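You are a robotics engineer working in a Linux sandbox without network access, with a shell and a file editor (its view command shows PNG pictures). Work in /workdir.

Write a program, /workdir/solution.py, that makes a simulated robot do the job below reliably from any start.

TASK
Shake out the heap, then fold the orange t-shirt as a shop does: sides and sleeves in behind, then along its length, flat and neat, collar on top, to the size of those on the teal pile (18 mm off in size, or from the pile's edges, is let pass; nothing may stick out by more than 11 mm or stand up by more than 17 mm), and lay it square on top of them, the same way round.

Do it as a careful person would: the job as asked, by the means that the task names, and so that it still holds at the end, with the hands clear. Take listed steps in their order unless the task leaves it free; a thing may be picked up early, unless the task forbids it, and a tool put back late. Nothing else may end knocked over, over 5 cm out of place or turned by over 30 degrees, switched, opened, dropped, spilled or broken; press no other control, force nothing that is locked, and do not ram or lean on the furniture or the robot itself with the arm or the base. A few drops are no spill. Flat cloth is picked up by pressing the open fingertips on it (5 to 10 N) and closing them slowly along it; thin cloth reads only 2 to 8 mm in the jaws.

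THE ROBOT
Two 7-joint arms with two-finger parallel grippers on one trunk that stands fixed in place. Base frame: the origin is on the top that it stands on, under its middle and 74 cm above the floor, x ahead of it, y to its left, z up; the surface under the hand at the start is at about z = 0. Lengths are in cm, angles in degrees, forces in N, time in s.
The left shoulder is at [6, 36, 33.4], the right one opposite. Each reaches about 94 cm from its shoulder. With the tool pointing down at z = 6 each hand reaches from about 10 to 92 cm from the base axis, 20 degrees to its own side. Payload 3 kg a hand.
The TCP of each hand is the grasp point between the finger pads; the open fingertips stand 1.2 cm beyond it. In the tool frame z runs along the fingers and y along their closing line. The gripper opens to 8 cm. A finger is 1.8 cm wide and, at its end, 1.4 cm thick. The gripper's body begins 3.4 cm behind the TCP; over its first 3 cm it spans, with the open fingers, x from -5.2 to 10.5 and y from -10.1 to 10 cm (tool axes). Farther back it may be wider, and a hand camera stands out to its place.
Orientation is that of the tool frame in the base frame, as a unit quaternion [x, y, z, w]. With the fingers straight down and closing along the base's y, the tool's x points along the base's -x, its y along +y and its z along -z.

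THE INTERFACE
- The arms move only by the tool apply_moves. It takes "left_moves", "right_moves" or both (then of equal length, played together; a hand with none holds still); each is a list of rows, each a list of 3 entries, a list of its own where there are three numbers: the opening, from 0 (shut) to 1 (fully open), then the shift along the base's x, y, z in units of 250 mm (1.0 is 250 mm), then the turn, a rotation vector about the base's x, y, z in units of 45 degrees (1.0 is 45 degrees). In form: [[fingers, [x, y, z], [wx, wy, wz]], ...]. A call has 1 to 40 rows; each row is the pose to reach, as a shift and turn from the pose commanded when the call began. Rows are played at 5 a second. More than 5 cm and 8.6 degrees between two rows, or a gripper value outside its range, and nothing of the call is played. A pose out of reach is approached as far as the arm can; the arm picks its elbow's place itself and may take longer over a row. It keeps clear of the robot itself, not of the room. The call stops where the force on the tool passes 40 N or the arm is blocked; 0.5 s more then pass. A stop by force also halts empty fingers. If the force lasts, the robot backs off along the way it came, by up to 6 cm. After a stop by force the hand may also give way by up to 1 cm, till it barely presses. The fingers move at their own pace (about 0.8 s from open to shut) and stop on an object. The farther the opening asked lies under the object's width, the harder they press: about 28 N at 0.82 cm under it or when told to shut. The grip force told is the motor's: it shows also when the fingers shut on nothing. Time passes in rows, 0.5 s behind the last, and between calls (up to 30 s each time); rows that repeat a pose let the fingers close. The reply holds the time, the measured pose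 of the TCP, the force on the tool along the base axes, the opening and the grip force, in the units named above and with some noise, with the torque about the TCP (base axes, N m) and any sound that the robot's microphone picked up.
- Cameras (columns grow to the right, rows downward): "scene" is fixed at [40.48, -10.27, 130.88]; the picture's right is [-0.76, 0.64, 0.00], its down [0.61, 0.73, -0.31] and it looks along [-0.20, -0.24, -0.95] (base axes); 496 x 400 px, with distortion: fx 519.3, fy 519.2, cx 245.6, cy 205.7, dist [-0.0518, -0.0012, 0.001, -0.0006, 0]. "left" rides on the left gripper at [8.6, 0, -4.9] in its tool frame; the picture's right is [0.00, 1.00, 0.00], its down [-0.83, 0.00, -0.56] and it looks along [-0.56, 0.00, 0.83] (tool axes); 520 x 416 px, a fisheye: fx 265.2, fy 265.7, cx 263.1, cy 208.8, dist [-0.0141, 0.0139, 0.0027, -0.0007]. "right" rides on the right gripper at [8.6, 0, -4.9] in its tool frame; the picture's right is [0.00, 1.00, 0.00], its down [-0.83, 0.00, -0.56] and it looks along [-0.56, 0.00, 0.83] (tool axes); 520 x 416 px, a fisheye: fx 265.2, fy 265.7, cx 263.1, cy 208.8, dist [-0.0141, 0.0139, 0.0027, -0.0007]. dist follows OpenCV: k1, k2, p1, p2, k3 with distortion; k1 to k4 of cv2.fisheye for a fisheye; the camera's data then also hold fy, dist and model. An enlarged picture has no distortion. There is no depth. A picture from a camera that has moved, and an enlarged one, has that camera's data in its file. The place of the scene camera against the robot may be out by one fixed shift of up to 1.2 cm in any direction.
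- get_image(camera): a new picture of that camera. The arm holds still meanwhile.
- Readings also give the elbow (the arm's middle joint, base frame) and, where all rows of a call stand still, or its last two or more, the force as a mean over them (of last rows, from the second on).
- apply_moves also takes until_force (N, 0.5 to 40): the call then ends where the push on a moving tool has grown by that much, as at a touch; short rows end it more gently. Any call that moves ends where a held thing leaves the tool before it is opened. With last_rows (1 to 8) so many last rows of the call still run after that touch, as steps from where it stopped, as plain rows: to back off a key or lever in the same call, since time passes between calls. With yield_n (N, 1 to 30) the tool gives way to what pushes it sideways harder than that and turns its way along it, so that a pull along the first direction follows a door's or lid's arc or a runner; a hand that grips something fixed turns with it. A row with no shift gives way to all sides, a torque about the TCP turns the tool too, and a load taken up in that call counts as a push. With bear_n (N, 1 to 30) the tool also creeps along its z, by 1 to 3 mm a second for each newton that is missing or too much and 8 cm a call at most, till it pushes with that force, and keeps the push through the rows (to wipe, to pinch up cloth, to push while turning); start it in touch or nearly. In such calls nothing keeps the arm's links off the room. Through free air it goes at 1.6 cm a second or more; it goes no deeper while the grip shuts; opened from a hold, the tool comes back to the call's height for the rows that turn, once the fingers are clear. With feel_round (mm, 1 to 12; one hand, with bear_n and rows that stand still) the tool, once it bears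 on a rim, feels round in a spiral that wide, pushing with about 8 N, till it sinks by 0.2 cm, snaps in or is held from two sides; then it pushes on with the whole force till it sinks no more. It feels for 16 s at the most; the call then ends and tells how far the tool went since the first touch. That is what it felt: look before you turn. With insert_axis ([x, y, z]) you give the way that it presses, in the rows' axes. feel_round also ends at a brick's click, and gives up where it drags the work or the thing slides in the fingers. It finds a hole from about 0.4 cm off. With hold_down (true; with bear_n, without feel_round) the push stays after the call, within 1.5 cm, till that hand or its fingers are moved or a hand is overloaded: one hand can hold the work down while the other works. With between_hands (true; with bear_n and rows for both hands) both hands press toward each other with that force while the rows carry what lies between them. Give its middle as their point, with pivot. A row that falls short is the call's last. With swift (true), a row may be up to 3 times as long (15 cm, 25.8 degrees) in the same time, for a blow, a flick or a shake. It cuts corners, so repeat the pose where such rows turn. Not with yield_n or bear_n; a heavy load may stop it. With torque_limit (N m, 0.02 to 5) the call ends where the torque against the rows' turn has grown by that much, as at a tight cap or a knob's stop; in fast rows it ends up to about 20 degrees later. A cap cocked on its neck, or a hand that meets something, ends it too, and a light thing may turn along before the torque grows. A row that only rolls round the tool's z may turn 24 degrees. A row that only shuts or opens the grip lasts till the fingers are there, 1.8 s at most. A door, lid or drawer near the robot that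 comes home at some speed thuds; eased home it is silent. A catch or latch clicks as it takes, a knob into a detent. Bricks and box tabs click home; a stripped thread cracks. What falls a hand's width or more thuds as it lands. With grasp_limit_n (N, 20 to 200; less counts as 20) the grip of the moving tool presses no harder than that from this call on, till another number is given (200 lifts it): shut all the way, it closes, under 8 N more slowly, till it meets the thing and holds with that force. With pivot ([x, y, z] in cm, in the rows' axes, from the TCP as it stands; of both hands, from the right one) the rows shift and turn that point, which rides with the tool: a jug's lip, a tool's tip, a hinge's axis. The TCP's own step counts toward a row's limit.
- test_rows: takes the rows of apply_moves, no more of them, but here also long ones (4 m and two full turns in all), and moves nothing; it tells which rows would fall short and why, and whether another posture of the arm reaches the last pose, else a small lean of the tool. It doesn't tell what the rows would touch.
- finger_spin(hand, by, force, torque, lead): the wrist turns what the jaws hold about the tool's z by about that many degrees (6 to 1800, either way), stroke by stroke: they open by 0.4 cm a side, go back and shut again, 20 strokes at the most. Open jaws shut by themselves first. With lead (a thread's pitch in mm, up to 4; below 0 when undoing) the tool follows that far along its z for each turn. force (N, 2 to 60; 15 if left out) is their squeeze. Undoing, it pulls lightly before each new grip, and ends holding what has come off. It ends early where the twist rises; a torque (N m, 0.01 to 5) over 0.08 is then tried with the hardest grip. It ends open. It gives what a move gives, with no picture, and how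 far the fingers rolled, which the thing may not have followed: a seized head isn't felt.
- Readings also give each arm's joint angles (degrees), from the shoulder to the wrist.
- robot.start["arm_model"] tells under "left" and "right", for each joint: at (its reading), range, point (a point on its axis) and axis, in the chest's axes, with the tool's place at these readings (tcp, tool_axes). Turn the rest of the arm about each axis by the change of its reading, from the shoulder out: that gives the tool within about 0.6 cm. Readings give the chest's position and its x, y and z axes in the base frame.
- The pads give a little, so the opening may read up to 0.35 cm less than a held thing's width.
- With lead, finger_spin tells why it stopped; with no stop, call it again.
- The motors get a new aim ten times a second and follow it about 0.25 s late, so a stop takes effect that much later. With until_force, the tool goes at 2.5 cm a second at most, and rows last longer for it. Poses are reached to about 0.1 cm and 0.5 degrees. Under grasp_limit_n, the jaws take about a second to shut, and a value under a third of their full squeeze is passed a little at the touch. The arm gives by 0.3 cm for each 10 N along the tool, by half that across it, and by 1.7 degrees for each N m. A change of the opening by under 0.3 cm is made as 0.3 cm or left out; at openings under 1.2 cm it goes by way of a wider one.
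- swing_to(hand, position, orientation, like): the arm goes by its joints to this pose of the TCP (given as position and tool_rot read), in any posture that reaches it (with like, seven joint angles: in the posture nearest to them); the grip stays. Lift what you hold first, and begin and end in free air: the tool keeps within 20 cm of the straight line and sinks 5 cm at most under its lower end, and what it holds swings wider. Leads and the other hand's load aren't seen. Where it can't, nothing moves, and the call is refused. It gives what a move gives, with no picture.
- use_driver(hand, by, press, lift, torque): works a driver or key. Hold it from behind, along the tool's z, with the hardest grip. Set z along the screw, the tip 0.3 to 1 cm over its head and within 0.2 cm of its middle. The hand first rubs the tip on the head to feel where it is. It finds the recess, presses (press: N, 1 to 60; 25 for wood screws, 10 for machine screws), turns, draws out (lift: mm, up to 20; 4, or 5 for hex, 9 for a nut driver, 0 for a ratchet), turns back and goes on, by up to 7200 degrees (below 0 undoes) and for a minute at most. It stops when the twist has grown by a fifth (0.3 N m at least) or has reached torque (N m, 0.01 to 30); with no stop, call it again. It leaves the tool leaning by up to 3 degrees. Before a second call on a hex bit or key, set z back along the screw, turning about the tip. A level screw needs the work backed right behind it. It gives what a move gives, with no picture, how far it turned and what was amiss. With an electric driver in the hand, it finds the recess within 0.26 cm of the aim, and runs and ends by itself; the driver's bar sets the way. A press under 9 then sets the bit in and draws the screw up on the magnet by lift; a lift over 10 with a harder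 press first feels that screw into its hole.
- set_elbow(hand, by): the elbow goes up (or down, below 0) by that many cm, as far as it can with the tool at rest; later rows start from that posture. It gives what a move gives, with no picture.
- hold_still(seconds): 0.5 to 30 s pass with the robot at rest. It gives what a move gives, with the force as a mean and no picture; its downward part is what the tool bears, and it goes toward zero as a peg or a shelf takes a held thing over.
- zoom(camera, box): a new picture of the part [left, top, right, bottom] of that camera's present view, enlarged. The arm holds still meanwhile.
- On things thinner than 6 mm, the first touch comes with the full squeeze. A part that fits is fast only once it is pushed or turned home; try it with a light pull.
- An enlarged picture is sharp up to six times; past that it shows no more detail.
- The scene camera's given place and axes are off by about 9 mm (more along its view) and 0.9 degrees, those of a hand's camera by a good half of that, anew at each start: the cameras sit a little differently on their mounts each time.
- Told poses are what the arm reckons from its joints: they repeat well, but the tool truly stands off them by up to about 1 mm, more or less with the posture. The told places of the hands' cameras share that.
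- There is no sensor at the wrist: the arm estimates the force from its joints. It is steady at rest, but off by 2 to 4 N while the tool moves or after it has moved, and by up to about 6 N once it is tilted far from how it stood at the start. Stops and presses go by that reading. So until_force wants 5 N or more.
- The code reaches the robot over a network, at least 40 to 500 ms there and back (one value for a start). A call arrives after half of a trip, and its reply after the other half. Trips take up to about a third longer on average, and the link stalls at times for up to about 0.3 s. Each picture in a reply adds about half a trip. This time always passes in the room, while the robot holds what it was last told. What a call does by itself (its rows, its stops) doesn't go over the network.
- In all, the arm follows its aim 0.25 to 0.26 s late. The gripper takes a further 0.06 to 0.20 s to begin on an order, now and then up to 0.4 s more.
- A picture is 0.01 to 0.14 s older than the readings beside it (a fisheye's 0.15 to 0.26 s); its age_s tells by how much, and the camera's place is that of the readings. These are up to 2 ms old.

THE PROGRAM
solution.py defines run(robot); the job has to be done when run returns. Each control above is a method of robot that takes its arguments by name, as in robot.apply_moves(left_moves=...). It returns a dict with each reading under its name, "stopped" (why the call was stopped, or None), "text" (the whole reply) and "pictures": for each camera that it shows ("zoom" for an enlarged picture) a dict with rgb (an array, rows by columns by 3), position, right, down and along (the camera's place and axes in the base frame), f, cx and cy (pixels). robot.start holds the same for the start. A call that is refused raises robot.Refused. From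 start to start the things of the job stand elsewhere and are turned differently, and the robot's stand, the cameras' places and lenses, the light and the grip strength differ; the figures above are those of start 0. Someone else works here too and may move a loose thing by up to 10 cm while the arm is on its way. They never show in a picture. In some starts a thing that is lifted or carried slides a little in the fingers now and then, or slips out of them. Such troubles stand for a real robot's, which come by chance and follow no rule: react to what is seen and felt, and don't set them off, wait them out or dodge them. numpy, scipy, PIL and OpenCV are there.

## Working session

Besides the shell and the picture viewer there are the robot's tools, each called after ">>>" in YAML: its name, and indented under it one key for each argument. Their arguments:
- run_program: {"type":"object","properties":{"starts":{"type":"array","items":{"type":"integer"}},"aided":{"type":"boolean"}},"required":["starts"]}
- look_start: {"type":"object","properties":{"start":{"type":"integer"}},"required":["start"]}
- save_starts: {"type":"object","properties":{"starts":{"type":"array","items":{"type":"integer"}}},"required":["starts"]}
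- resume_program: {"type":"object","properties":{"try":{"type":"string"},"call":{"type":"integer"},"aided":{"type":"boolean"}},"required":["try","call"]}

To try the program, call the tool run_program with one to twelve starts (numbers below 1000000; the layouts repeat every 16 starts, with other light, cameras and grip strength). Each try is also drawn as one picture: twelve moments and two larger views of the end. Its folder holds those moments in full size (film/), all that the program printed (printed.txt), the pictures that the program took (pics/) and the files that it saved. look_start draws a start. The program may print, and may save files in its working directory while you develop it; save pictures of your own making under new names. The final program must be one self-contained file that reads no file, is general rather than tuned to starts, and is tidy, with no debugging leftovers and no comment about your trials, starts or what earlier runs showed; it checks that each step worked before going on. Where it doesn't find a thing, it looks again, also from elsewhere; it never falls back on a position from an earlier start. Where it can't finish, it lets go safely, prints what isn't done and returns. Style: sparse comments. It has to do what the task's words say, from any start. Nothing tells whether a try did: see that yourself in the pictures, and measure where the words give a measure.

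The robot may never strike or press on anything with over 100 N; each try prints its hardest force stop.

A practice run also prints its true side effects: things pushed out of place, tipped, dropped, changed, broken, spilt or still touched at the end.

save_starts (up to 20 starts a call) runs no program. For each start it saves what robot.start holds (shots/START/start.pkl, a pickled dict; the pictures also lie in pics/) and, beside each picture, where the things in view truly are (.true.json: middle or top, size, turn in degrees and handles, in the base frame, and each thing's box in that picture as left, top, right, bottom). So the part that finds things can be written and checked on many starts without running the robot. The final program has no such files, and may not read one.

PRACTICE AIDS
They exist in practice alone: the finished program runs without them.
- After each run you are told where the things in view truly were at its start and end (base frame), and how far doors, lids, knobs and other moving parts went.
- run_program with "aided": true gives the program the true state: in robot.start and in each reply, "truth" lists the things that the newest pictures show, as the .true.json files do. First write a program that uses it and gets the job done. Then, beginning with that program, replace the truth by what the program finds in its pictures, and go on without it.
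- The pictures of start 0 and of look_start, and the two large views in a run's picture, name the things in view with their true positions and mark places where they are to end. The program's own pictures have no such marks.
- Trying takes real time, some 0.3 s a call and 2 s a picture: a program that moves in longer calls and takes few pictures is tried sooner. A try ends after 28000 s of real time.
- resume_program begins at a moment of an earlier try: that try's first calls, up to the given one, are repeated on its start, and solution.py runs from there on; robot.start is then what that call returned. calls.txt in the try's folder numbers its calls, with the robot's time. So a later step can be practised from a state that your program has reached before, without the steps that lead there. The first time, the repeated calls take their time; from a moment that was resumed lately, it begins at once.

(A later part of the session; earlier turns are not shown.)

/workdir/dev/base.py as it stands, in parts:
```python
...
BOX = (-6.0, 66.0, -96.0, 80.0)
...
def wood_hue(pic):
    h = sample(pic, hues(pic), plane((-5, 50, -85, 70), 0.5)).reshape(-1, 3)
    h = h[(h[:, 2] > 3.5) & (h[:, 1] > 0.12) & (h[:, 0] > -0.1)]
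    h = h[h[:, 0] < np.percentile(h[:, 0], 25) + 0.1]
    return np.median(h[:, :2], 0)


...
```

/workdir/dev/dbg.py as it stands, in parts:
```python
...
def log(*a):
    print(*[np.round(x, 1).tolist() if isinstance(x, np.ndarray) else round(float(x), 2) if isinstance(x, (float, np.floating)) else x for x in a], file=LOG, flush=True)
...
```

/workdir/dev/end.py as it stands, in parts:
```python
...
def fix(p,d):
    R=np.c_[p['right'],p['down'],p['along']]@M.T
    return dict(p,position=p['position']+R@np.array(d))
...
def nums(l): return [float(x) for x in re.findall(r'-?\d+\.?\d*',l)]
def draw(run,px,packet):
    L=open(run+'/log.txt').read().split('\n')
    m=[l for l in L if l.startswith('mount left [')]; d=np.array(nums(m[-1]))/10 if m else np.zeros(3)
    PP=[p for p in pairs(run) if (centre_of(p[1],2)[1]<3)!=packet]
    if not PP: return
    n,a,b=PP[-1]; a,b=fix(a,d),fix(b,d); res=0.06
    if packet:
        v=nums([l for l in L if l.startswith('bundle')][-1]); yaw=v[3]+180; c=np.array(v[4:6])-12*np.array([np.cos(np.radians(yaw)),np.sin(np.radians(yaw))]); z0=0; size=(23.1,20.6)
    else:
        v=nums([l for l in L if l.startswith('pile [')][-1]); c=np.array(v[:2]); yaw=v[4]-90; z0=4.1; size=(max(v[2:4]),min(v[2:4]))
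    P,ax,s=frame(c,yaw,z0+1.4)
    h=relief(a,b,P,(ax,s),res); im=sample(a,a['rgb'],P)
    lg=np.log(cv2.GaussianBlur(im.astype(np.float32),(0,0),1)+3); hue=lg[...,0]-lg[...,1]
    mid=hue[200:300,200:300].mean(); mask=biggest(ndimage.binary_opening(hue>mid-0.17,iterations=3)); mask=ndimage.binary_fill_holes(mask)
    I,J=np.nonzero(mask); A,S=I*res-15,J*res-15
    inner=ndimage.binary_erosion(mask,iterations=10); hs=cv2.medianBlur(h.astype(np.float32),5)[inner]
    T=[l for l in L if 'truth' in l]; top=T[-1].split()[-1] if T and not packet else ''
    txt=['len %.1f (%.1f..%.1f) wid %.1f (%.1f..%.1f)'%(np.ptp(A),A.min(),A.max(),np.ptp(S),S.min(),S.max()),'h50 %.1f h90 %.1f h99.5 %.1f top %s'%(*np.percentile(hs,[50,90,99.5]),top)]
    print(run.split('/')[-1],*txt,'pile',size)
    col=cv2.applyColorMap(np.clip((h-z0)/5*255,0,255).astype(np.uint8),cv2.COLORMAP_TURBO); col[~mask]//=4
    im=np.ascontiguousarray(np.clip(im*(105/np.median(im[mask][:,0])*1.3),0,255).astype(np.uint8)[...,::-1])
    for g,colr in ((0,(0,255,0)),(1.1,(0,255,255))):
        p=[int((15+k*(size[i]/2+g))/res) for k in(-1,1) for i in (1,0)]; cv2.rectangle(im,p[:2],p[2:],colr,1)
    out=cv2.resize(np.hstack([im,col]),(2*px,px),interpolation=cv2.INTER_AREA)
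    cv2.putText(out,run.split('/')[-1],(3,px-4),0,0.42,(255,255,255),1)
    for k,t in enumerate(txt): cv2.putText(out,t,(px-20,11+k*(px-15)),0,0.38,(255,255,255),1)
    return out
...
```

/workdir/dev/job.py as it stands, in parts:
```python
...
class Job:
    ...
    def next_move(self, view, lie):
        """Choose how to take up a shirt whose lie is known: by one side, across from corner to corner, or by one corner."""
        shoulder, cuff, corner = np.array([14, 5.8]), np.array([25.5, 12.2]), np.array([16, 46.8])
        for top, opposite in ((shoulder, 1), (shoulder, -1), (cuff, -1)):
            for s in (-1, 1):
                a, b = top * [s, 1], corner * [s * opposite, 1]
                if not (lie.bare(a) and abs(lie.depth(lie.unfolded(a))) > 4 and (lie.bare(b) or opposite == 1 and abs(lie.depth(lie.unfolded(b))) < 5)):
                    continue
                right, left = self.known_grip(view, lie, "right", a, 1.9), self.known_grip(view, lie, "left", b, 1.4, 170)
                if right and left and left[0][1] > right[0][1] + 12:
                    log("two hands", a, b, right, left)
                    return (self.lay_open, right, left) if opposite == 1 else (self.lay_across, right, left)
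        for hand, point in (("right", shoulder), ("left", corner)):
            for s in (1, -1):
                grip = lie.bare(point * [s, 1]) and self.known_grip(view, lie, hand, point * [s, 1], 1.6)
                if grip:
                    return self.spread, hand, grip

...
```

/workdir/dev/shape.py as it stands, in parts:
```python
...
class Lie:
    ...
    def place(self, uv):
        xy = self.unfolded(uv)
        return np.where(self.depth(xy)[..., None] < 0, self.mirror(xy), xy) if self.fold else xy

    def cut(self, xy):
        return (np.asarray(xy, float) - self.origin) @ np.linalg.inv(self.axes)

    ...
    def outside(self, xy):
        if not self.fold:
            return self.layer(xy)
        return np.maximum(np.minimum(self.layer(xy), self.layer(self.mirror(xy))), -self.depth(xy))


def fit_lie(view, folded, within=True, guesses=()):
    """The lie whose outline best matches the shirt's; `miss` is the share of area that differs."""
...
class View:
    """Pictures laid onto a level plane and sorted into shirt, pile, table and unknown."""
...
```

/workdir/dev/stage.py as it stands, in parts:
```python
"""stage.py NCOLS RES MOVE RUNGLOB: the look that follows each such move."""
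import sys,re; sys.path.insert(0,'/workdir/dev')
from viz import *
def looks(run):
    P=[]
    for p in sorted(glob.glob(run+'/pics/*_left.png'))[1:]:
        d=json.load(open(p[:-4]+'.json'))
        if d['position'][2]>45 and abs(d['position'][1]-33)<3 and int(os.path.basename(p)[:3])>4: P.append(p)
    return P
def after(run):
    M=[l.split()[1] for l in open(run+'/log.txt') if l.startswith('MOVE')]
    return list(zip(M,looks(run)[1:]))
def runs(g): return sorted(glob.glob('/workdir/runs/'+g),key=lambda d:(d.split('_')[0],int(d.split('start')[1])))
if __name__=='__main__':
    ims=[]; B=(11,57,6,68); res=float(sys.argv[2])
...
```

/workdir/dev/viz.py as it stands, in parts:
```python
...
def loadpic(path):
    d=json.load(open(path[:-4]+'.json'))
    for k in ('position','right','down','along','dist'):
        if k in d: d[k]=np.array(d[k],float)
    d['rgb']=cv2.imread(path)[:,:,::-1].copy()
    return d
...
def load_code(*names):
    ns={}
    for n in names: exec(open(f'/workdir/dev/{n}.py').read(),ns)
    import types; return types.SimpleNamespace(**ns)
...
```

View /workdir/pics/a.png

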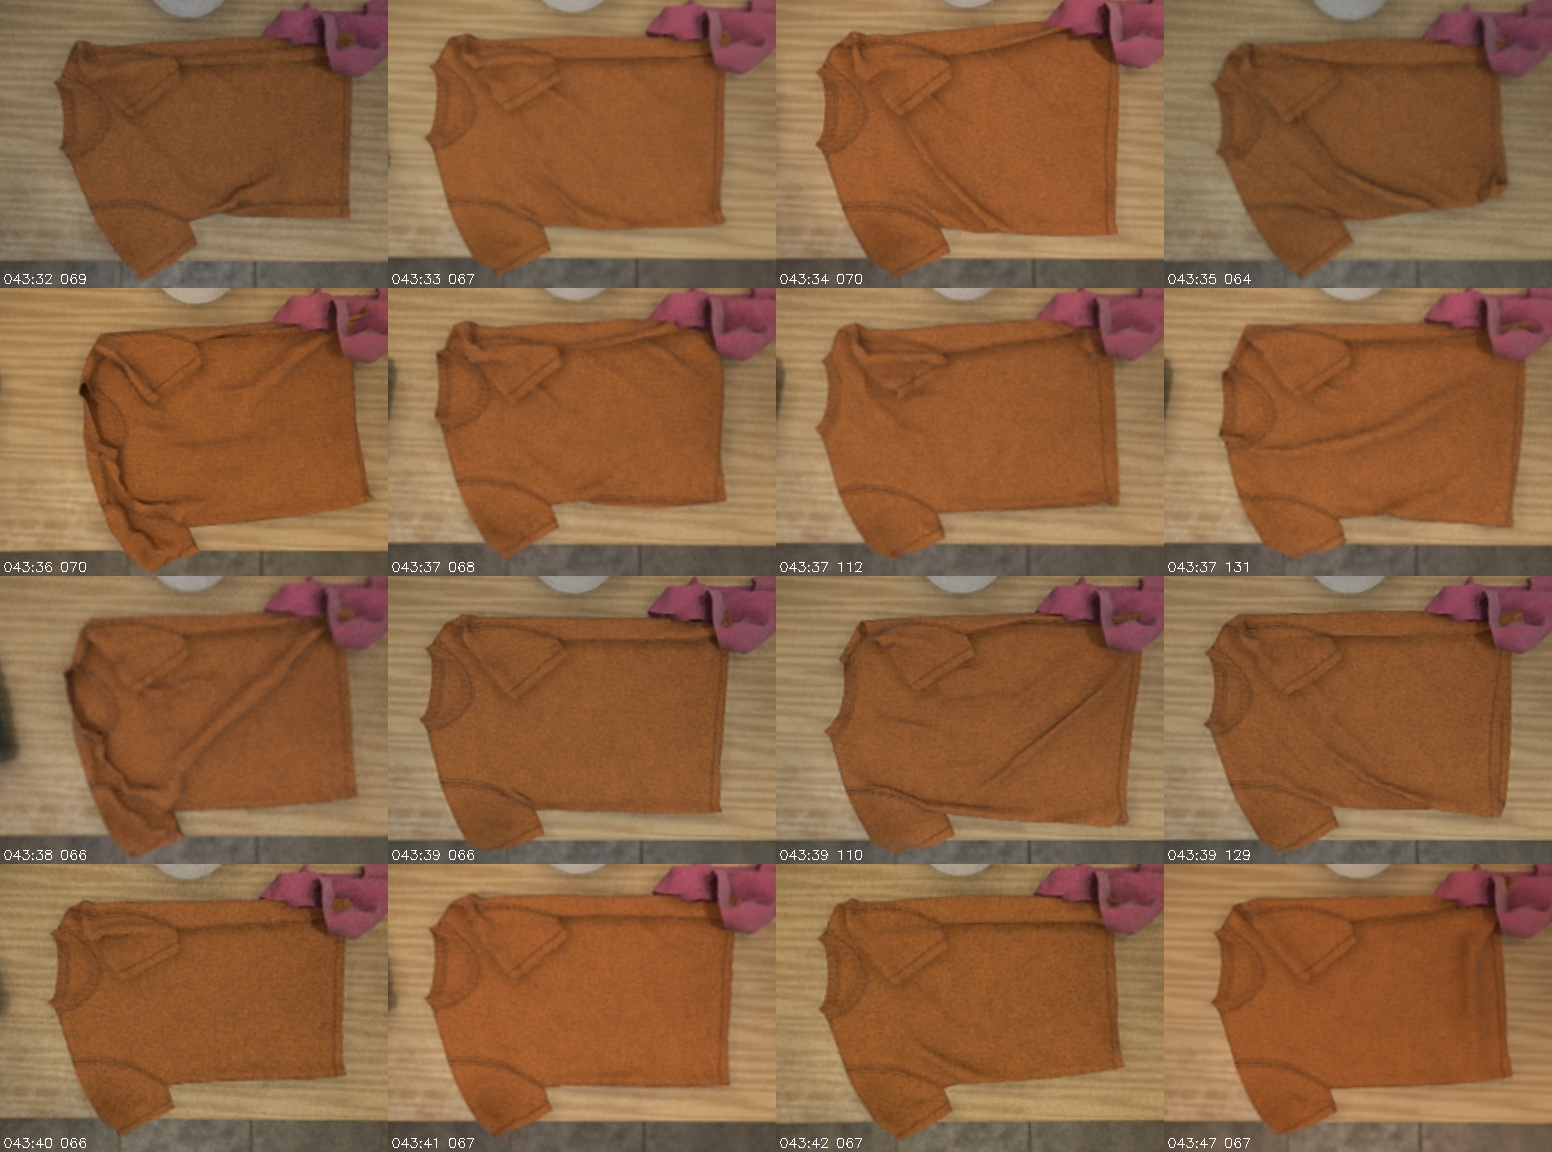

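```bash
cd /workdir; cat > dev/chk.py <<'E'
import sys; sys.path.insert(0,'/workdir/dev')
from end import *
from stage import runs, after, looks
S=load_code('base','shape')
def load(run,p,z=0.4):
    L=open(run+'/log.txt').read().split('\n'); m=[l for l in L if l.startswith('mount left [')]; d=np.array(nums(m[-1]))/10 if m else np.zeros(3)
    wood=S.wood_hue(fix(loadpic(looks(run)[0]),d)); pic=fix(loadpic(p),d)
    return S.View([(pic,wood)],z), nums([l for l in L if l.startswith('front')][0])[0], pic, wood
if __name__=='__main__':
  for run in runs('043_*')+runs('036_*'):
    for m,p in after(run):
        if m not in('flip','lay_open'): continue
        view,front,pic,_=load(run,p); y=view.xy[view.shirt][:,1].mean()
        if m=='flip':
            within=view.xy[...,0]<front-0.3
            lie=S.fit_lie(view,True,within,[[x,y,a,1,0,-7,18-x] for x in (26,29,32) for a in (76,83,90)])
        else:
            within=(view.xy[...,0]>26)&(view.xy[...,0]<front-0.3)
            lie=S.fit_lie(view,False,within,[[x,y,a,1,0] for x in (25,29,33,37) for a in (80,90)])
        a,b=view.xy[view.shirt&within],view.xy[view.table&within]
        oa,ob=lie.outside(a),-lie.outside(b)
        depth=ndimage.distance_transform_edt(~view.shirt)*0.2
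        def gap(uv):
            i=np.round((lie.place(uv)-[S.BOX[0],S.BOX[2]])/0.2).astype(int); return depth[i[0],i[1]]
        print(run[-11:].replace('_start',':'),m,'miss %.3f over %.1f at %s under %.1f at %s'%(lie.miss,oa.max(),lie.cut(a[oa.argmax()]).round(),ob.max(),lie.cut(b[ob.argmax()]).round()),'scale %.3f shear %.3f'%tuple(lie.q[3:5]),'gaps',[round(gap(np.array(uv)),1) for uv in([5.65,0],[-5.65,0],[-16.6,47.4])])
E
python dev/chk.py | sort -k2,2 -s
```

```text
043:32 flip miss 0.024 over 0.6 at [-20.  21.] under 1.3 at [-16.  24.] scale 1.010 shear 0.003 gaps [np.float64(0.0), np.float64(0.0), np.float64(0.3)]
043:33 flip miss 0.019 over 0.7 at [-20.  21.] under 0.8 at [-26.  12.] scale 1.013 shear -0.019 gaps [np.float64(0.0), np.float64(0.0), np.float64(0.0)]
043:34 flip miss 0.027 over 0.8 at [ 5. -1.] under 0.9 at [-16.  24.] scale 1.014 shear -0.015 gaps [np.float64(0.0), np.float64(0.0), np.float64(0.3)]
043:35 flip miss 0.039 over 1.1 at [-18.  45.] under 1.4 at [-16.  25.] scale 0.991 shear -0.017 gaps [np.float64(0.6), np.float64(0.0), np.float64(0.8)]
043:36 flip miss 0.032 over 1.0 at [-14.  48.] under 1.0 at [-21.  20.] scale 1.001 shear -0.009 gaps [np.float64(1.1), np.float64(0.0), np.float64(0.0)]
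043:37 flip miss 0.028 over 0.6 at [-18.  32.] under 1.2 at [-12.  46.] scale 0.985 shear -0.009 gaps [np.float64(0.6), np.float64(1.2), np.float64(1.3)]
043:38 flip miss 0.027 over 0.8 at [-26.  16.] under 1.6 at [-5.  2.] scale 0.993 shear 0.013 gaps [np.float64(1.2), np.float64(2.0), np.float64(1.2)]
043:39 flip miss 0.018 over 0.8 at [-14.  48.] under 1.2 at [-9. 46.] scale 0.999 shear 0.012 gaps [np.float64(0.0), np.float64(0.2), np.float64(1.2)]
043:40 flip miss 0.016 over 0.9 at [-12.  48.] under 0.3 at [-16.  45.] scale 1.016 shear 0.001 gaps [np.float64(0.0), np.float64(0.0), np.float64(0.2)]
043:41 flip miss 0.015 over 0.7 at [-15.  48.] under 0.8 at [-25.  11.] scale 1.016 shear -0.003 gaps [np.float64(0.0), np.float64(0.0), np.float64(0.0)]
043:42 flip miss 0.017 over 0.6 at [-16.  48.] under 0.5 at [-23.  18.] scale 1.014 shear -0.016 gaps [np.float64(0.0), np.float64(0.0), np.float64(0.0)]
043:47 flip miss 0.022 over 0.6 at [ 7. 48.] under 0.8 at [-16.  47.] scale 1.020 shear -0.005 gaps [np.float64(0.0), np.float64(0.0), np.float64(1.3)]
/036:0 flip miss 0.092 over 2.6 at [-19.  41.] under 3.3 at [-13.  44.] scale 0.991 shear -0.033 gaps [np.float64(0.0), np.float64(0.4), np.float64(4.4)]
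/036:3 flip miss 0.064 over 2.8 at [-20.  42.] under 2.9 at [-14.  44.] scale 0.989 shear -0.020 gaps [np.float64(0.3), np.float64(0.3), np.float64(3.4)]
/036:4 flip miss 0.015 over 1.0 at [-16.  48.] under 0.5 at [-22.  20.] scale 1.013 shear 0.005 gaps [np.float64(0.2), np.float64(0.0), np.float64(0.0)]
/036:5 flip miss 0.052 over 1.6 at [-19.  22.] under 1.8 at [-14.  46.] scale 0.998 shear -0.026 gaps [np.float64(0.0), np.float64(0.2), np.float64(1.8)]
/036:6 flip miss 0.077 over 4.0 at [-21.  41.] under 3.2 at [-13.  44.] scale 0.991 shear -0.025 gaps [np.float64(0.0), np.float64(0.0), np.float64(3.9)]
/036:6 flip miss 0.025 over 1.2 at [16. 43.] under 0.6 at [-17.  21.] scale 1.013 shear 0.001 gaps [np.float64(0.2), np.float64(0.0), np.float64(0.6)]
/036:8 flip miss 0.059 over 1.9 at [11. 49.] under 2.9 at [-14.  45.] scale 0.991 shear -0.026 gaps [np.float64(0.2), np.float64(0.0), np.float64(3.7)]
/036:9 flip miss 0.074 over 3.3 at [-20.  41.] under 3.0 at [-13.  44.] scale 0.989 shear -0.027 gaps [np.float64(0.0), np.float64(0.0), np.float64(3.9)]
036:10 flip miss 0.037 over 1.3 at [-18.  45.] under 1.6 at [-16.  24.] scale 1.006 shear -0.017 gaps [np.float64(0.0), np.float64(0.0), np.float64(1.8)]
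036:12 flip miss 0.068 over 2.1 at [-19.  38.] under 3.2 at [-14.  44.] scale 0.999 shear -0.027 gaps [np.float64(0.0), np.float64(0.0), np.float64(4.3)]
036:13 flip miss 0.086 over 3.5 at [-20.  41.] under 3.4 at [-13.  44.] scale 0.997 shear -0.029 gaps [np.float64(0.0), np.float64(0.0), np.float64(4.4)]
036:15 flip miss 0.018 over 1.0 at [-16.  48.] under 0.5 at [-23.  18.] scale 1.017 shear 0.001 gaps [np.float64(0.0), np.float64(0.0), np.float64(0.4)]
043:32 lay_open miss 0.030 over 0.9 at [-19.  21.] under 1.1 at [-16.  26.] scale 0.990 shear -0.020 gaps [np.float64(0.3), np.float64(0.2), np.float64(0.6)]
043:33 lay_open miss 0.016 over 0.8 at [-15.  48.] under 0.7 at [-6.  1.] scale 0.996 shear 0.005 gaps [np.float64(1.0), np.float64(0.8), np.float64(0.7)]
043:34 lay_open miss 0.017 over 0.8 at [-20.  21.] under 0.4 at [-23.   9.] scale 0.990 shear -0.018 gaps [np.float64(0.0), np.float64(0.3), np.float64(0.4)]
043:35 lay_open miss 0.023 over 0.5 at [-18.  25.] under 1.4 at [-15.  46.] scale 0.985 shear -0.001 gaps [np.float64(0.4), np.float64(0.6), np.float64(1.9)]
043:36 lay_open miss 0.055 over 0.6 at [-15.  48.] under 1.7 at [-18.  18.] scale 0.978 shear 0.009 gaps [np.float64(1.2), np.float64(2.0), np.float64(1.3)]
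043:37 lay_open miss 0.026 over 0.6 at [-15.  48.] under 1.0 at [-6.  1.] scale 0.990 shear -0.012 gaps [np.float64(0.4), np.float64(1.1), np.float64(0.8)]
043:37 lay_open miss 0.018 over 0.6 at [-4. -0.] under 0.7 at [-21.  20.] scale 1.008 shear 0.011 gaps [np.float64(1.2), np.float64(0.7), np.float64(0.2)]
043:37 lay_open miss 0.016 over 1.1 at [1. 0.] under 0.6 at [-17.  28.] scale 1.014 shear 0.001 gaps [np.float64(0.8), np.float64(0.4), np.float64(0.2)]
043:38 lay_open miss 0.035 over 0.4 at [-17.  32.] under 2.0 at [-19.  18.] scale 0.981 shear -0.005 gaps [np.float64(0.7), np.float64(2.0), np.float64(0.8)]
043:39 lay_open miss 0.012 over 0.6 at [-15.  48.] under 0.6 at [-18.  19.] scale 1.007 shear 0.007 gaps [np.float64(0.3), np.float64(0.4), np.float64(0.6)]
043:39 lay_open miss 0.018 over 0.7 at [-16.  48.] under 0.7 at [-21.  20.] scale 1.007 shear 0.011 gaps [np.float64(0.7), np.float64(0.0), np.float64(0.4)]
043:39 lay_open miss 0.016 over 0.8 at [-20.  21.] under 0.6 at [-22.  20.] scale 1.009 shear -0.008 gaps [np.float64(0.0), np.float64(0.0), np.float64(0.6)]
043:40 lay_open miss 0.019 over 0.8 at [-15.  48.] under 0.5 at [-20.  20.] scale 1.008 shear 0.011 gaps [np.float64(0.3), np.float64(0.4), np.float64(0.6)]
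043:41 lay_open miss 0.011 over 0.8 at [-16.  48.] under 0.6 at [-20.  20.] scale 1.009 shear 0.011 gaps [np.float64(0.0), np.float64(0.4), np.float64(0.4)]
043:42 lay_open miss 0.019 over 0.8 at [-15.  48.] under 0.7 at [-16.  47.] scale 0.998 shear 0.011 gaps [np.float64(0.6), np.float64(0.4), np.float64(0.8)]
043:47 lay_open miss 0.023 over 0.9 at [-15.  48.] under 0.9 at [-6.  1.] scale 0.999 shear 0.002 gaps [np.float64(0.9), np.float64(1.1), np.float64(0.8)]
/036:0 lay_open miss 0.018 over 0.4 at [-18.  29.] under 0.7 at [-6.  1.] scale 0.992 shear 0.010 gaps [np.float64(0.8), np.float64(0.6), np.float64(0.9)]
/036:0 lay_open miss 0.123 over 3.2 at [-20.  42.] under 4.0 at [-13.  44.] scale 0.972 shear -0.021 gaps [np.float64(0.0), np.float64(0.8), np.float64(4.5)]
/036:0 lay_open miss 0.099 over 0.5 at [-18.  21.] under 10.2 at [ 7. 21.] scale 0.961 shear -0.015 gaps [np.float64(3.6), np.float64(1.6), np.float64(1.4)]
/036:3 lay_open miss 0.040 over 0.7 at [-2.  0.] under 2.2 at [5. 2.] scale 0.985 shear 0.025 gaps [np.float64(2.5), np.float64(1.5), np.float64(1.1)]
/036:4 lay_open miss 0.015 over 0.8 at [-15.  48.] under 0.8 at [-18.  19.] scale 1.001 shear 0.003 gaps [np.float64(0.6), np.float64(0.7), np.float64(0.6)]
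/036:5 lay_open miss 0.074 over 2.7 at [-20.  40.] under 2.9 at [-14.  45.] scale 0.988 shear -0.020 gaps [np.float64(0.3), np.float64(0.2), np.float64(3.5)]
/036:6 lay_open miss 0.009 over 0.7 at [-16.  48.] under 0.5 at [-21.  20.] scale 1.002 shear 0.004 gaps [np.float64(0.2), np.float64(0.4), np.float64(0.4)]
/036:6 lay_open miss 0.080 over 2.9 at [-20.  41.] under 2.5 at [-14.  45.] scale 0.985 shear -0.023 gaps [np.float64(0.0), np.float64(0.3), np.float64(3.1)]
/036:8 lay_open miss 0.060 over 0.6 at [-18.  20.] under 2.5 at [ 3. 45.] scale 0.967 shear -0.012 gaps [np.float64(1.3), np.float64(1.0), np.float64(1.9)]
/036:9 lay_open miss 0.014 over 1.2 at [-15.  49.] under 0.4 at [-16.  45.] scale 0.997 shear 0.013 gaps [np.float64(0.6), np.float64(0.3), np.float64(0.6)]
/036:9 lay_open miss 0.096 over 3.7 at [-21.  42.] under 2.9 at [-14.  45.] scale 0.979 shear -0.022 gaps [np.float64(0.2), np.float64(0.3), np.float64(3.5)]
/036:9 lay_open miss 0.097 over 2.7 at [-20.  24.] under 3.5 at [-13.  44.] scale 0.974 shear -0.017 gaps [np.float64(0.0), np.float64(0.8), np.float64(4.3)]
036:10 lay_open miss 0.024 over 0.8 at [-21.  22.] under 0.9 at [-16.  27.] scale 0.990 shear -0.022 gaps [np.float64(0.4), np.float64(0.3), np.float64(0.4)]
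036:12 lay_open miss 0.027 over 1.1 at [-15.  49.] under 1.3 at [ 3. 46.] scale 0.994 shear 0.002 gaps [np.float64(1.1), np.float64(1.0), np.float64(1.0)]
036:13 lay_open miss 0.024 over 0.8 at [-15.  48.] under 0.9 at [ 3. 47.] scale 0.998 shear -0.000 gaps [np.float64(0.4), np.float64(0.8), np.float64(0.8)]
036:13 lay_open miss 0.098 over 3.3 at [-20.  41.] under 2.8 at [-14.  45.] scale 0.985 shear -0.027 gaps [np.float64(0.0), np.float64(0.6), np.float64(3.6)]
036:13 lay_open miss 0.102 over 2.1 at [-19.  23.] under 3.1 at [-14.  44.] scale 0.979 shear -0.030 gaps [np.float64(0.2), np.float64(0.0), np.float64(3.6)]
036:15 lay_open miss 0.030 over 1.1 at [-15.  48.] under 1.0 at [-5.  1.] scale 0.999 shear 0.015 gaps [np.float64(1.2), np.float64(1.3), np.float64(0.6)]
```

```bash
cd /workdir/dev; wc -l *.py; cat base.py
```

```text
   217 base.py
    25 chk.py
    23 common.py
    23 dbg.py
    66 dry.py
    54 end.py
    66 exp1.py
    17 exp2.py
    27 fake.py
    27 fast.py
   696 job.py
   449 job_016.py
   510 job_017.py
   563 job_028.py
   685 job_036.py
   299 job_old.py
    53 kin.py
    15 looks.py
    23 main.py
    50 mk.py
    14 necks.py
    10 raw.py
    31 relief.py
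    42 res.py
   162 shape.py
    14 sheet.py
     7 smoke.py
    22 stage.py
    22 strip.py
    15 t1.py
    10 t2.py
     8 t3.py
    15 t4.py
    19 t5.py
    31 t6.py
    12 tmp.py
    33 viz.py
  4355 total
import numpy as np
import cv2
from scipy import ndimage, optimize, stats
from scipy.spatial.transform import Rotation as Rot

HANDS = ("left", "right")
OTHER = {"left": "right", "right": "left"}
SIDE = {"left": 1, "right": -1}
SHOULDER = {"left": np.array([6.0, 36.0, 33.4]), "right": np.array([6.0, -36.0, 33.4])}
DOWN = Rot.from_quat([0, 1, 0, 0])
TIP = 1.24
WRIST_NEAR, WRIST_FAR = 25.0, 69.5
BOX = (-6.0, 66.0, -96.0, 80.0)
RES = 0.2


def unit(v):
    v = np.asarray(v, float)
    return v / max(np.linalg.norm(v), 1e-9)


def at(xy, z):
    return np.array([xy[0], xy[1], z], float)


def heading(v):
    return np.degrees(np.arctan2(v[1], v[0]))


def tool(yaw=0.0, lean=0.0, roll=0.0):
    """Fingers down, closing across `yaw`; lean swings them toward the camera's side, roll to the left."""
    return Rot.from_euler("ZXY", [yaw, roll, lean], degrees=True) * DOWN


def wrist_gap(hand, pos, rot):
    axis = rot.apply([0, 0, 1])
    v = SHOULDER[hand] - (pos - 20.7 * axis)
    along = np.sum(v * axis, -1)
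    return np.hypot(np.sqrt(np.maximum(np.sum(v * v, -1) - along**2, 0)) - 8.8, along)


def eased(hand, pos, rot, near):
    """The least lean toward or away from the shoulder that keeps the wrist in reach."""
    gap = wrist_gap(hand, pos, rot)
    if near <= gap <= WRIST_FAR:
        return rot
    out = pos - SHOULDER[hand]
    axis = unit([out[1], -out[0], 0]) * (1 if gap > WRIST_FAR else -1)
    turns = Rot.from_rotvec(np.arange(0, 80, 0.5)[:, None] * axis, degrees=True) * rot
    gaps = wrist_gap(hand, pos, turns)
    return turns[int(np.argmin(np.maximum(0, np.maximum(gaps - WRIST_FAR, near - gaps))))]


class Arms:
    def __init__(self, robot):
        self.robot = robot
        self.last = robot.start
        self.pos, self.rot, self.aim = {}, {}, {}
        self.sync()
        self.grip = {h: min(1.0, robot.start[h + "_opening"] / 8) * (robot.start[h + "_grip_force"] < 5) for h in HANDS}

    def sync(self, hands=HANDS):
        for h in hands:
            self.pos[h] = np.array(self.last[h + "_position"], float)
            self.rot[h] = Rot.from_quat(self.last[h + "_tool_rot"])
            t = self.rot[h] * DOWN.inv()
            yaw, roll, lean = t.as_euler("ZXY", degrees=True)
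            low = -150 if h == "left" else -60
            self.aim.setdefault(h, np.array([(yaw - low + 90) % 360 + low - 90, lean, roll]))

    def play(self, paths, **kw):
        n = max(len(p) for p in paths.values())
        paths = {h: list(p) + [p[-1]] * (n - len(p)) for h, p in paths.items()}
        for i in range(0, n, 40):
            args = {}
            for h, path in paths.items():
                args[h + "_moves"] = [[float(g), ((p - self.pos[h]) / 25).tolist(),
                                       ((r * self.rot[h].inv()).as_rotvec(degrees=True) / 45).tolist()]
                                      for p, r, g in path[i:i + 40]]
            self.last = self.robot.apply_moves(**args, **kw)
            for h, path in paths.items():
                p, r, g = path[i:i + 40][-1]
                self.pos[h], self.rot[h], self.grip[h] = np.array(p, float), r, g
            if self.last["stopped"] or "out of reach" in self.last["text"]:
                self.sync(paths)
                say(self.last, "SHORT", True)
                return False
        return True

    def plan(self, ways, step, turn, near):
        """ways: for each hand equally many (position, (yaw, lean), grip); None keeps a value."""
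        state = {h: (self.pos[h], self.aim[h], self.grip[h]) for h in ways}
        off = {h: (self.rot[h] * eased(h, self.pos[h], tool(*self.aim[h]), near).inv()).as_rotvec() for h in ways}
        rows = {h: [] for h in ways}
        for k in range(len(next(iter(ways.values())))):
            legs = {}
            for h in ways:
                new = (list(ways[h][k]) + [None] * 3)[:3]
                new = [a if b is None else np.array(b, float) for a, b in zip(state[h], new)]
                new[1] = np.r_[new[1], 0][:3]
                legs[h], state[h] = (state[h], new), new

            def pose(h, t):
                (p0, a0, _), (p1, a1, g) = legs[h]
                p = p0 + (p1 - p0) * t
                return p, Rot.from_rotvec(off[h] * (1 - t) * (k == 0)) * eased(h, p, tool(*(a0 + (a1 - a0) * t)), near), float(g)

            ts = np.linspace(0, 1, 33)
            cost = np.full(32, 1e-6)
            for h in ways:
                fine = [pose(h, t) for t in ts]
                cost = np.maximum(cost, [max(np.linalg.norm(b[0] - a[0]) / step, np.degrees((b[1] * a[1].inv()).magnitude()) / turn)
                                         for a, b in zip(fine, fine[1:])])
            total = np.r_[0, np.cumsum(cost)]
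            n = int(np.ceil(total[-1]))
            for t in np.interp(np.arange(1, n + 1) / n * total[-1], total, ts):
                for h in ways:
                    rows[h].append(pose(h, t))
        return rows, {h: state[h][1] for h in ways}

    def go(self, step=4.5, turn=7.5, near=WRIST_NEAR, **ways):
        rows, aim = self.plan(ways, step, turn, near)
        self.aim.update(aim)
        return self.play(rows, **({"swift": True} if step > 5 or turn > 8.6 else {}))

    def swing(self, hand, pos, aim, like):
        """Go to a pose in free air and arrive there in a given posture."""
        try:
            self.last = self.robot.swing_to(hand=hand, position=[float(v) for v in pos], orientation=tool(*aim).as_quat().tolist(), like=like)
        except self.robot.Refused:
            log("swing refused", hand)
            return self.go(**{hand: [(pos, aim)]})
        self.aim[hand] = np.r_[aim, 0][:3].astype(float)
        self.sync([hand])
        say(self.last, "swing", True)
        return not self.last["stopped"]

    def pinch(self, hands, force):
        paths = {h: [(self.pos[h], self.rot[h], self.grip[h] * k) for k in (1, 1, 0.5, 0)] for h in hands}
        if not self.play(paths, bear_n=force):
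            self.play({h: [(self.pos[h], self.rot[h], 0)] * 2 for h in hands})
        self.sync(hands)


def project(pic, pts):
    d = np.asarray(pts, float) - pic["position"]
    x, y, z = d @ pic["right"], d @ pic["down"], d @ pic["along"]
    k = pic.get("dist")
    if pic.get("model") == "fisheye":
        r = np.hypot(x, y) + 1e-9
        t = np.arctan2(r, z)
        s = t * (1 + k[0] * t**2 + k[1] * t**4 + k[2] * t**6 + k[3] * t**8) / r
        u, v, bad = x * s, y * s, t > 1.05
    else:
        bad = z < 1e-3
        z = np.where(bad, 1, z)
        u, v = x / z, y / z
    return np.where(bad[..., None], -1e4, np.stack([pic["f"] * u + pic["cx"], pic.get("fy", pic["f"]) * v + pic["cy"]], -1))


def plane(box, res, z=0.0):
    X, Y = np.meshgrid(np.arange(box[0], box[1], res), np.arange(box[2], box[3], res), indexing="ij")
    return np.stack([X, Y, np.full_like(X, z)], -1)


def sample(pic, image, pts):
    uv = project(pic, pts).astype(np.float32)
    return cv2.remap(image, uv[..., 0], uv[..., 1], cv2.INTER_LINEAR)


def ortho(pic, box, res, z=0.0):
    return sample(pic, pic["rgb"], plane(box, res, z))


def hues(pic):
    log = np.log(cv2.GaussianBlur(pic["rgb"].astype(np.float32), (0, 0), 0.8) + 3)
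    return np.dstack([log[..., 0] - log[..., 1], log[..., 1] - log[..., 2], log[..., 0]])


def wood_hue(pic):
    h = sample(pic, hues(pic), plane((-5, 50, -85, 70), 0.5)).reshape(-1, 3)
    h = h[(h[:, 2] > 3.5) & (h[:, 1] > 0.12) & (h[:, 0] > -0.1)]
    h = h[h[:, 0] < np.percentile(h[:, 0], 25) + 0.1]
    return np.median(h[:, :2], 0)


def orange(pic, wood):
    h = hues(pic)
    return np.where((h[..., 1] > wood[1] - 0.08) & (h[..., 2] > 2.3), h[..., 0] - wood[0], 0).astype(np.float32)


def biggest(mask):
    lab, n = ndimage.label(mask)
    return lab == 1 + np.argmax(np.bincount(lab.ravel())[1:]) if n else mask


def pad_marks(pic, points):
    """Where the upper inner corners of the two finger pads show, near where they are expected."""
    red = np.log(pic["rgb"][..., 0] + 8.0)
    rise_v, rise_u = [ndimage.gaussian_filter(red, 1.2, order=o) for o in ((1, 0), (0, 1))]
    top, inner = -ndimage.uniform_filter1d(rise_v, 15, 1), ndimage.uniform_filter1d(rise_u, 13, 0)
    marks = []
    for s, (u, v) in zip((-1, 1), np.round(project(pic, points)).astype(int)):
        V, U = np.mgrid[v - 36:v + 37, u - 36:u + 37]
        edges = np.array([top[V, U + 15 * s], -s * inner[V + 22, U]])
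        score = np.sum(np.minimum(edges, 0.12) + 0.2 * edges, 0) - 0.05 * red[V + 14, U + 13 * s]
        marks.append([U.flat[score.argmax()], V.flat[score.argmax()]])
    return np.array(marks, float)


def mount_error(pic, pos, rot, opening):
    """How far the hand's camera sits from its given place, in the tool's axes; None if the pads were not made out."""
    corners = pos + rot.apply([[0.57, s * (opening / 2 - 0.1), 1.19] for s in (-1, 1)])
    marks = pad_marks(pic, corners)
    fit = optimize.least_squares(lambda d: (project(pic, corners - rot.apply(d)) - marks).ravel(), np.zeros(3))
    if np.abs(fit.fun).max() < 2.5 and np.linalg.norm(fit.x) < 3.6:
        return fit.x
```

```bash
cd /workdir/dev; cat shape.py
```

```text
# ---------------------------------------------------------------- the shirt's cut
# u runs across the shirt from its middle, v down it from the line of the neck points.
HALF_CUT = np.array([[0, 1.3], [3, 1.0], [5.65, 0], [6.8, 1.0], [16, 4.5], [27.3, 11.5], [21.5, 21], [17.4, 19.6], [16.6, 47.4], [0, 47.4]])
CUT = np.vstack([HALF_CUT, HALF_CUT[-2:0:-1] * [-1, 1]])
LENGTH = 47.4
SLEEVE, HEM = HALF_CUT[5], HALF_CUT[8]


def cut_distance():
    grid = np.zeros((1400, 1400), np.uint8)
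    cv2.fillPoly(grid, [np.round((CUT[:, ::-1] + [45, 70]) * 10).astype(np.int32)], 1)
    return ((ndimage.distance_transform_edt(1 - grid) - ndimage.distance_transform_edt(grid)) / 10).astype(np.float32)


CUT_DISTANCE = cut_distance()


def across(v):
    return np.array([-v[1], v[0]])


def toward(angle):
    return np.array([np.cos(np.radians(angle)), np.sin(np.radians(angle))])


class Lie:
    """The cut laid on the table, perhaps with one straight fold; the part with the neck stays in place."""

    def __init__(self, q):
        self.q = np.array(q, float)
        self.down = toward(q[2])
        self.side = across(self.down)
        self.axes = np.array([self.side * q[3], self.down * q[3] + self.side * q[4]])
        self.origin = self.q[:2] - np.array([0, LENGTH / 2]) @ self.axes
        self.fold = (toward(q[5]), q[6] + toward(q[5]) @ self.q[:2]) if len(q) > 5 else None
        self.miss = 1.0

    def depth(self, xy):
        return xy @ self.fold[0] - self.fold[1] if self.fold else np.full(np.shape(xy)[:-1], 99.0)

    def mirror(self, xy):
        return xy - 2 * self.depth(xy)[..., None] * self.fold[0]

    def unfolded(self, uv):
        return self.origin + np.asarray(uv, float) @ self.axes

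    def place(self, uv):
        xy = self.unfolded(uv)
        return np.where(self.depth(xy)[..., None] < 0, self.mirror(xy), xy) if self.fold else xy

    def cut(self, xy):
        return (np.asarray(xy, float) - self.origin) @ np.linalg.inv(self.axes)

    def layer(self, xy):
        return ndimage.map_coordinates(CUT_DISTANCE, ((self.cut(xy).reshape(-1, 2) + [70, 45]) * 10).T, order=1, mode="nearest")

    def bare(self, uv):
        """Whether no other part of the shirt lies over or under this point of the cut."""
        return not self.fold or self.layer(self.mirror(self.unfolded(uv)))[0] > 0

    def outside(self, xy):
        if not self.fold:
            return self.layer(xy)
        return np.maximum(np.minimum(self.layer(xy), self.layer(self.mirror(xy))), -self.depth(xy))


def fit_lie(view, folded, within=True, guesses=()):
    """The lie whose outline best matches the shirt's; `miss` is the share of area that differs."""
    pts = view.xy[view.shirt]
    near = ndimage.distance_transform_edt(~view.shirt) * RES < 14
    known = (view.shirt | view.table) & near & within

    def cells(k):
        keep = known[::k, ::k]
        return view.xy[::k, ::k][keep], view.shirt[::k, ::k][keep].astype(float), (k * RES) ** 2

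    def errors(q, grid, soft):
        xy, seen, area = grid
        lie = Lie(q)
        e = (np.clip(0.5 - lie.outside(xy) / soft, 0, 1) - seen) * np.sqrt(area)
        return np.r_[e, (q[3] - 1) * 120, q[4] * 60]

    coarse, fine = cells(10), cells(3)
    mid = pts.mean(0)
    inner = plane((-28, 28, 0, LENGTH), 2.0)[..., :2].reshape(-1, 2)
    inner = inner[Lie([LENGTH / 2, 0, 0, 1, 0]).layer(inner[:, ::-1]) < 0]
    guesses = list(guesses)
    if guesses:
        pass
    elif not folded:
        guesses = [[*(mid + s), a, 1, 0] for a in range(0, 360, 15) for s in ([0, 0], [5, 0])]
    else:
        hull = cv2.approxPolyDP(cv2.convexHull(pts.astype(np.float32)), 1.5, True)[:, 0]
        edges = sorted(zip(hull, np.roll(hull, -1, 0)), key=lambda e: -np.linalg.norm(e[0] - e[1]))
        for a, b in edges[:3]:
            t = unit(b - a)
            n = across(t) * np.sign(across(t) @ (mid - a))
            for angle in range(0, 360, 12):
                for gap in range(-6, 22, 4):
                    q = np.array([*(a + n * gap), angle, 1, 0, heading(n), -gap])
                    q[:2] += t * ((mid - Lie(q).place(inner).mean(0)) @ t)
                    if Lie(q).depth(Lie(q).origin) > -3:
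                        guesses.append(q)
    guesses.sort(key=lambda q: np.sum(errors(q, coarse, 4) ** 2))
    scale = np.array([1, 1, 3, 0.03, 0.03, 3, 1])[:len(guesses[0])]

    def refine(q, grid, soft):
        q = np.array(q, float)
        r = optimize.least_squares(lambda d: errors(q + (d - 1) * scale, grid, soft), np.ones(len(q)), diff_step=0.03, max_nfev=25)
        return r.cost, q + (r.x - 1) * scale

    _, q = min((refine(q, coarse, 4) for q in guesses[:12]), key=lambda r: r[0])
    lie = Lie(refine(q, fine, 1.2)[1])
    lie.miss = np.mean((lie.outside(fine[0]) < 0) != (fine[1] > 0)) / np.mean(fine[1])
    return lie


class View:
    """Pictures laid onto a level plane and sorted into shirt, pile, table and unknown."""

    def __init__(self, shots, z=0.4):
        P = plane(BOX, RES, z)
        self.xy = P[..., :2]
        best = np.full(P.shape[:2], np.inf)
        hue = np.zeros(P.shape, np.float32)
        for pic, wood in shots:
            h = sample(pic, hues(pic), P)
            far = np.linalg.norm(P - pic["position"], axis=2) ** 2 / pic["position"][2] / pic["f"]
            h[..., :2] -= wood
            use = (sample(pic, np.ones(pic["rgb"].shape[:2], np.float32), P) > 0.999) & (h[..., 2] > 2.3)
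            far = np.where((h[..., 1] < -0.13) & (h[..., 0] > -0.3), far * 100, far)
            use &= far < best
            hue[use], best[use] = h[use], far[use]
        seen = np.isfinite(best)
        warm = seen & (hue[..., 1] > -0.1)
        self.shirt = ndimage.binary_fill_holes(biggest(ndimage.binary_opening(warm & (hue[..., 0] > 0.15), iterations=2)))
        self.table = warm & (np.abs(hue[..., 0]) < 0.15) & ~self.shirt
        self.pile = ndimage.binary_fill_holes(biggest(ndimage.binary_opening(seen & (hue[..., 0] < -0.3), iterations=2)))


def neckline(pic, neck, down, z):
    """How well the deep seam of a front collar shows below about this middle of the neck, from 0 to 1; only one half of it is looked at."""
    res = 0.08
    U, V = np.mgrid[-9.4:3.4:res, -1.2:11:res]
    u = np.linspace(-6.2, 0, 90)
    best = 0
    for turn in range(-12, 13, 4):
        d = toward(heading(down) + turn)
        xy = neck + U[..., None] * across(d) + V[..., None] * d
        grey = ndimage.gaussian_filter(np.log(sample(pic, pic["rgb"], np.dstack([xy, np.full_like(U, z)])).sum(2) + 10.0), 1.6)
        for bend in (0.75, 0.87, 1, 1.12):
            arc = np.round(np.c_[u + 6.2, 5.7 - 6.1 * bend * np.abs(u / 6.8) ** 2.2] / res).astype(int)
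            parts = []
            for part in np.split(arc, 6):
                mean = np.mean([grey[i:i + 80, j:j + 80] for i, j in part], 0)
                step = np.round(across(unit(part[-1] - part[0])) * 6).astype(int)
                beside = np.minimum(np.roll(mean, step, (0, 1)), np.roll(mean, -step, (0, 1)))
                parts.append(ndimage.maximum_filter(beside - mean, 3)[8:-8, 8:-8])
            best = max(best, np.minimum(np.array(parts) / 0.06, 1).mean(0).max())
    return best
```

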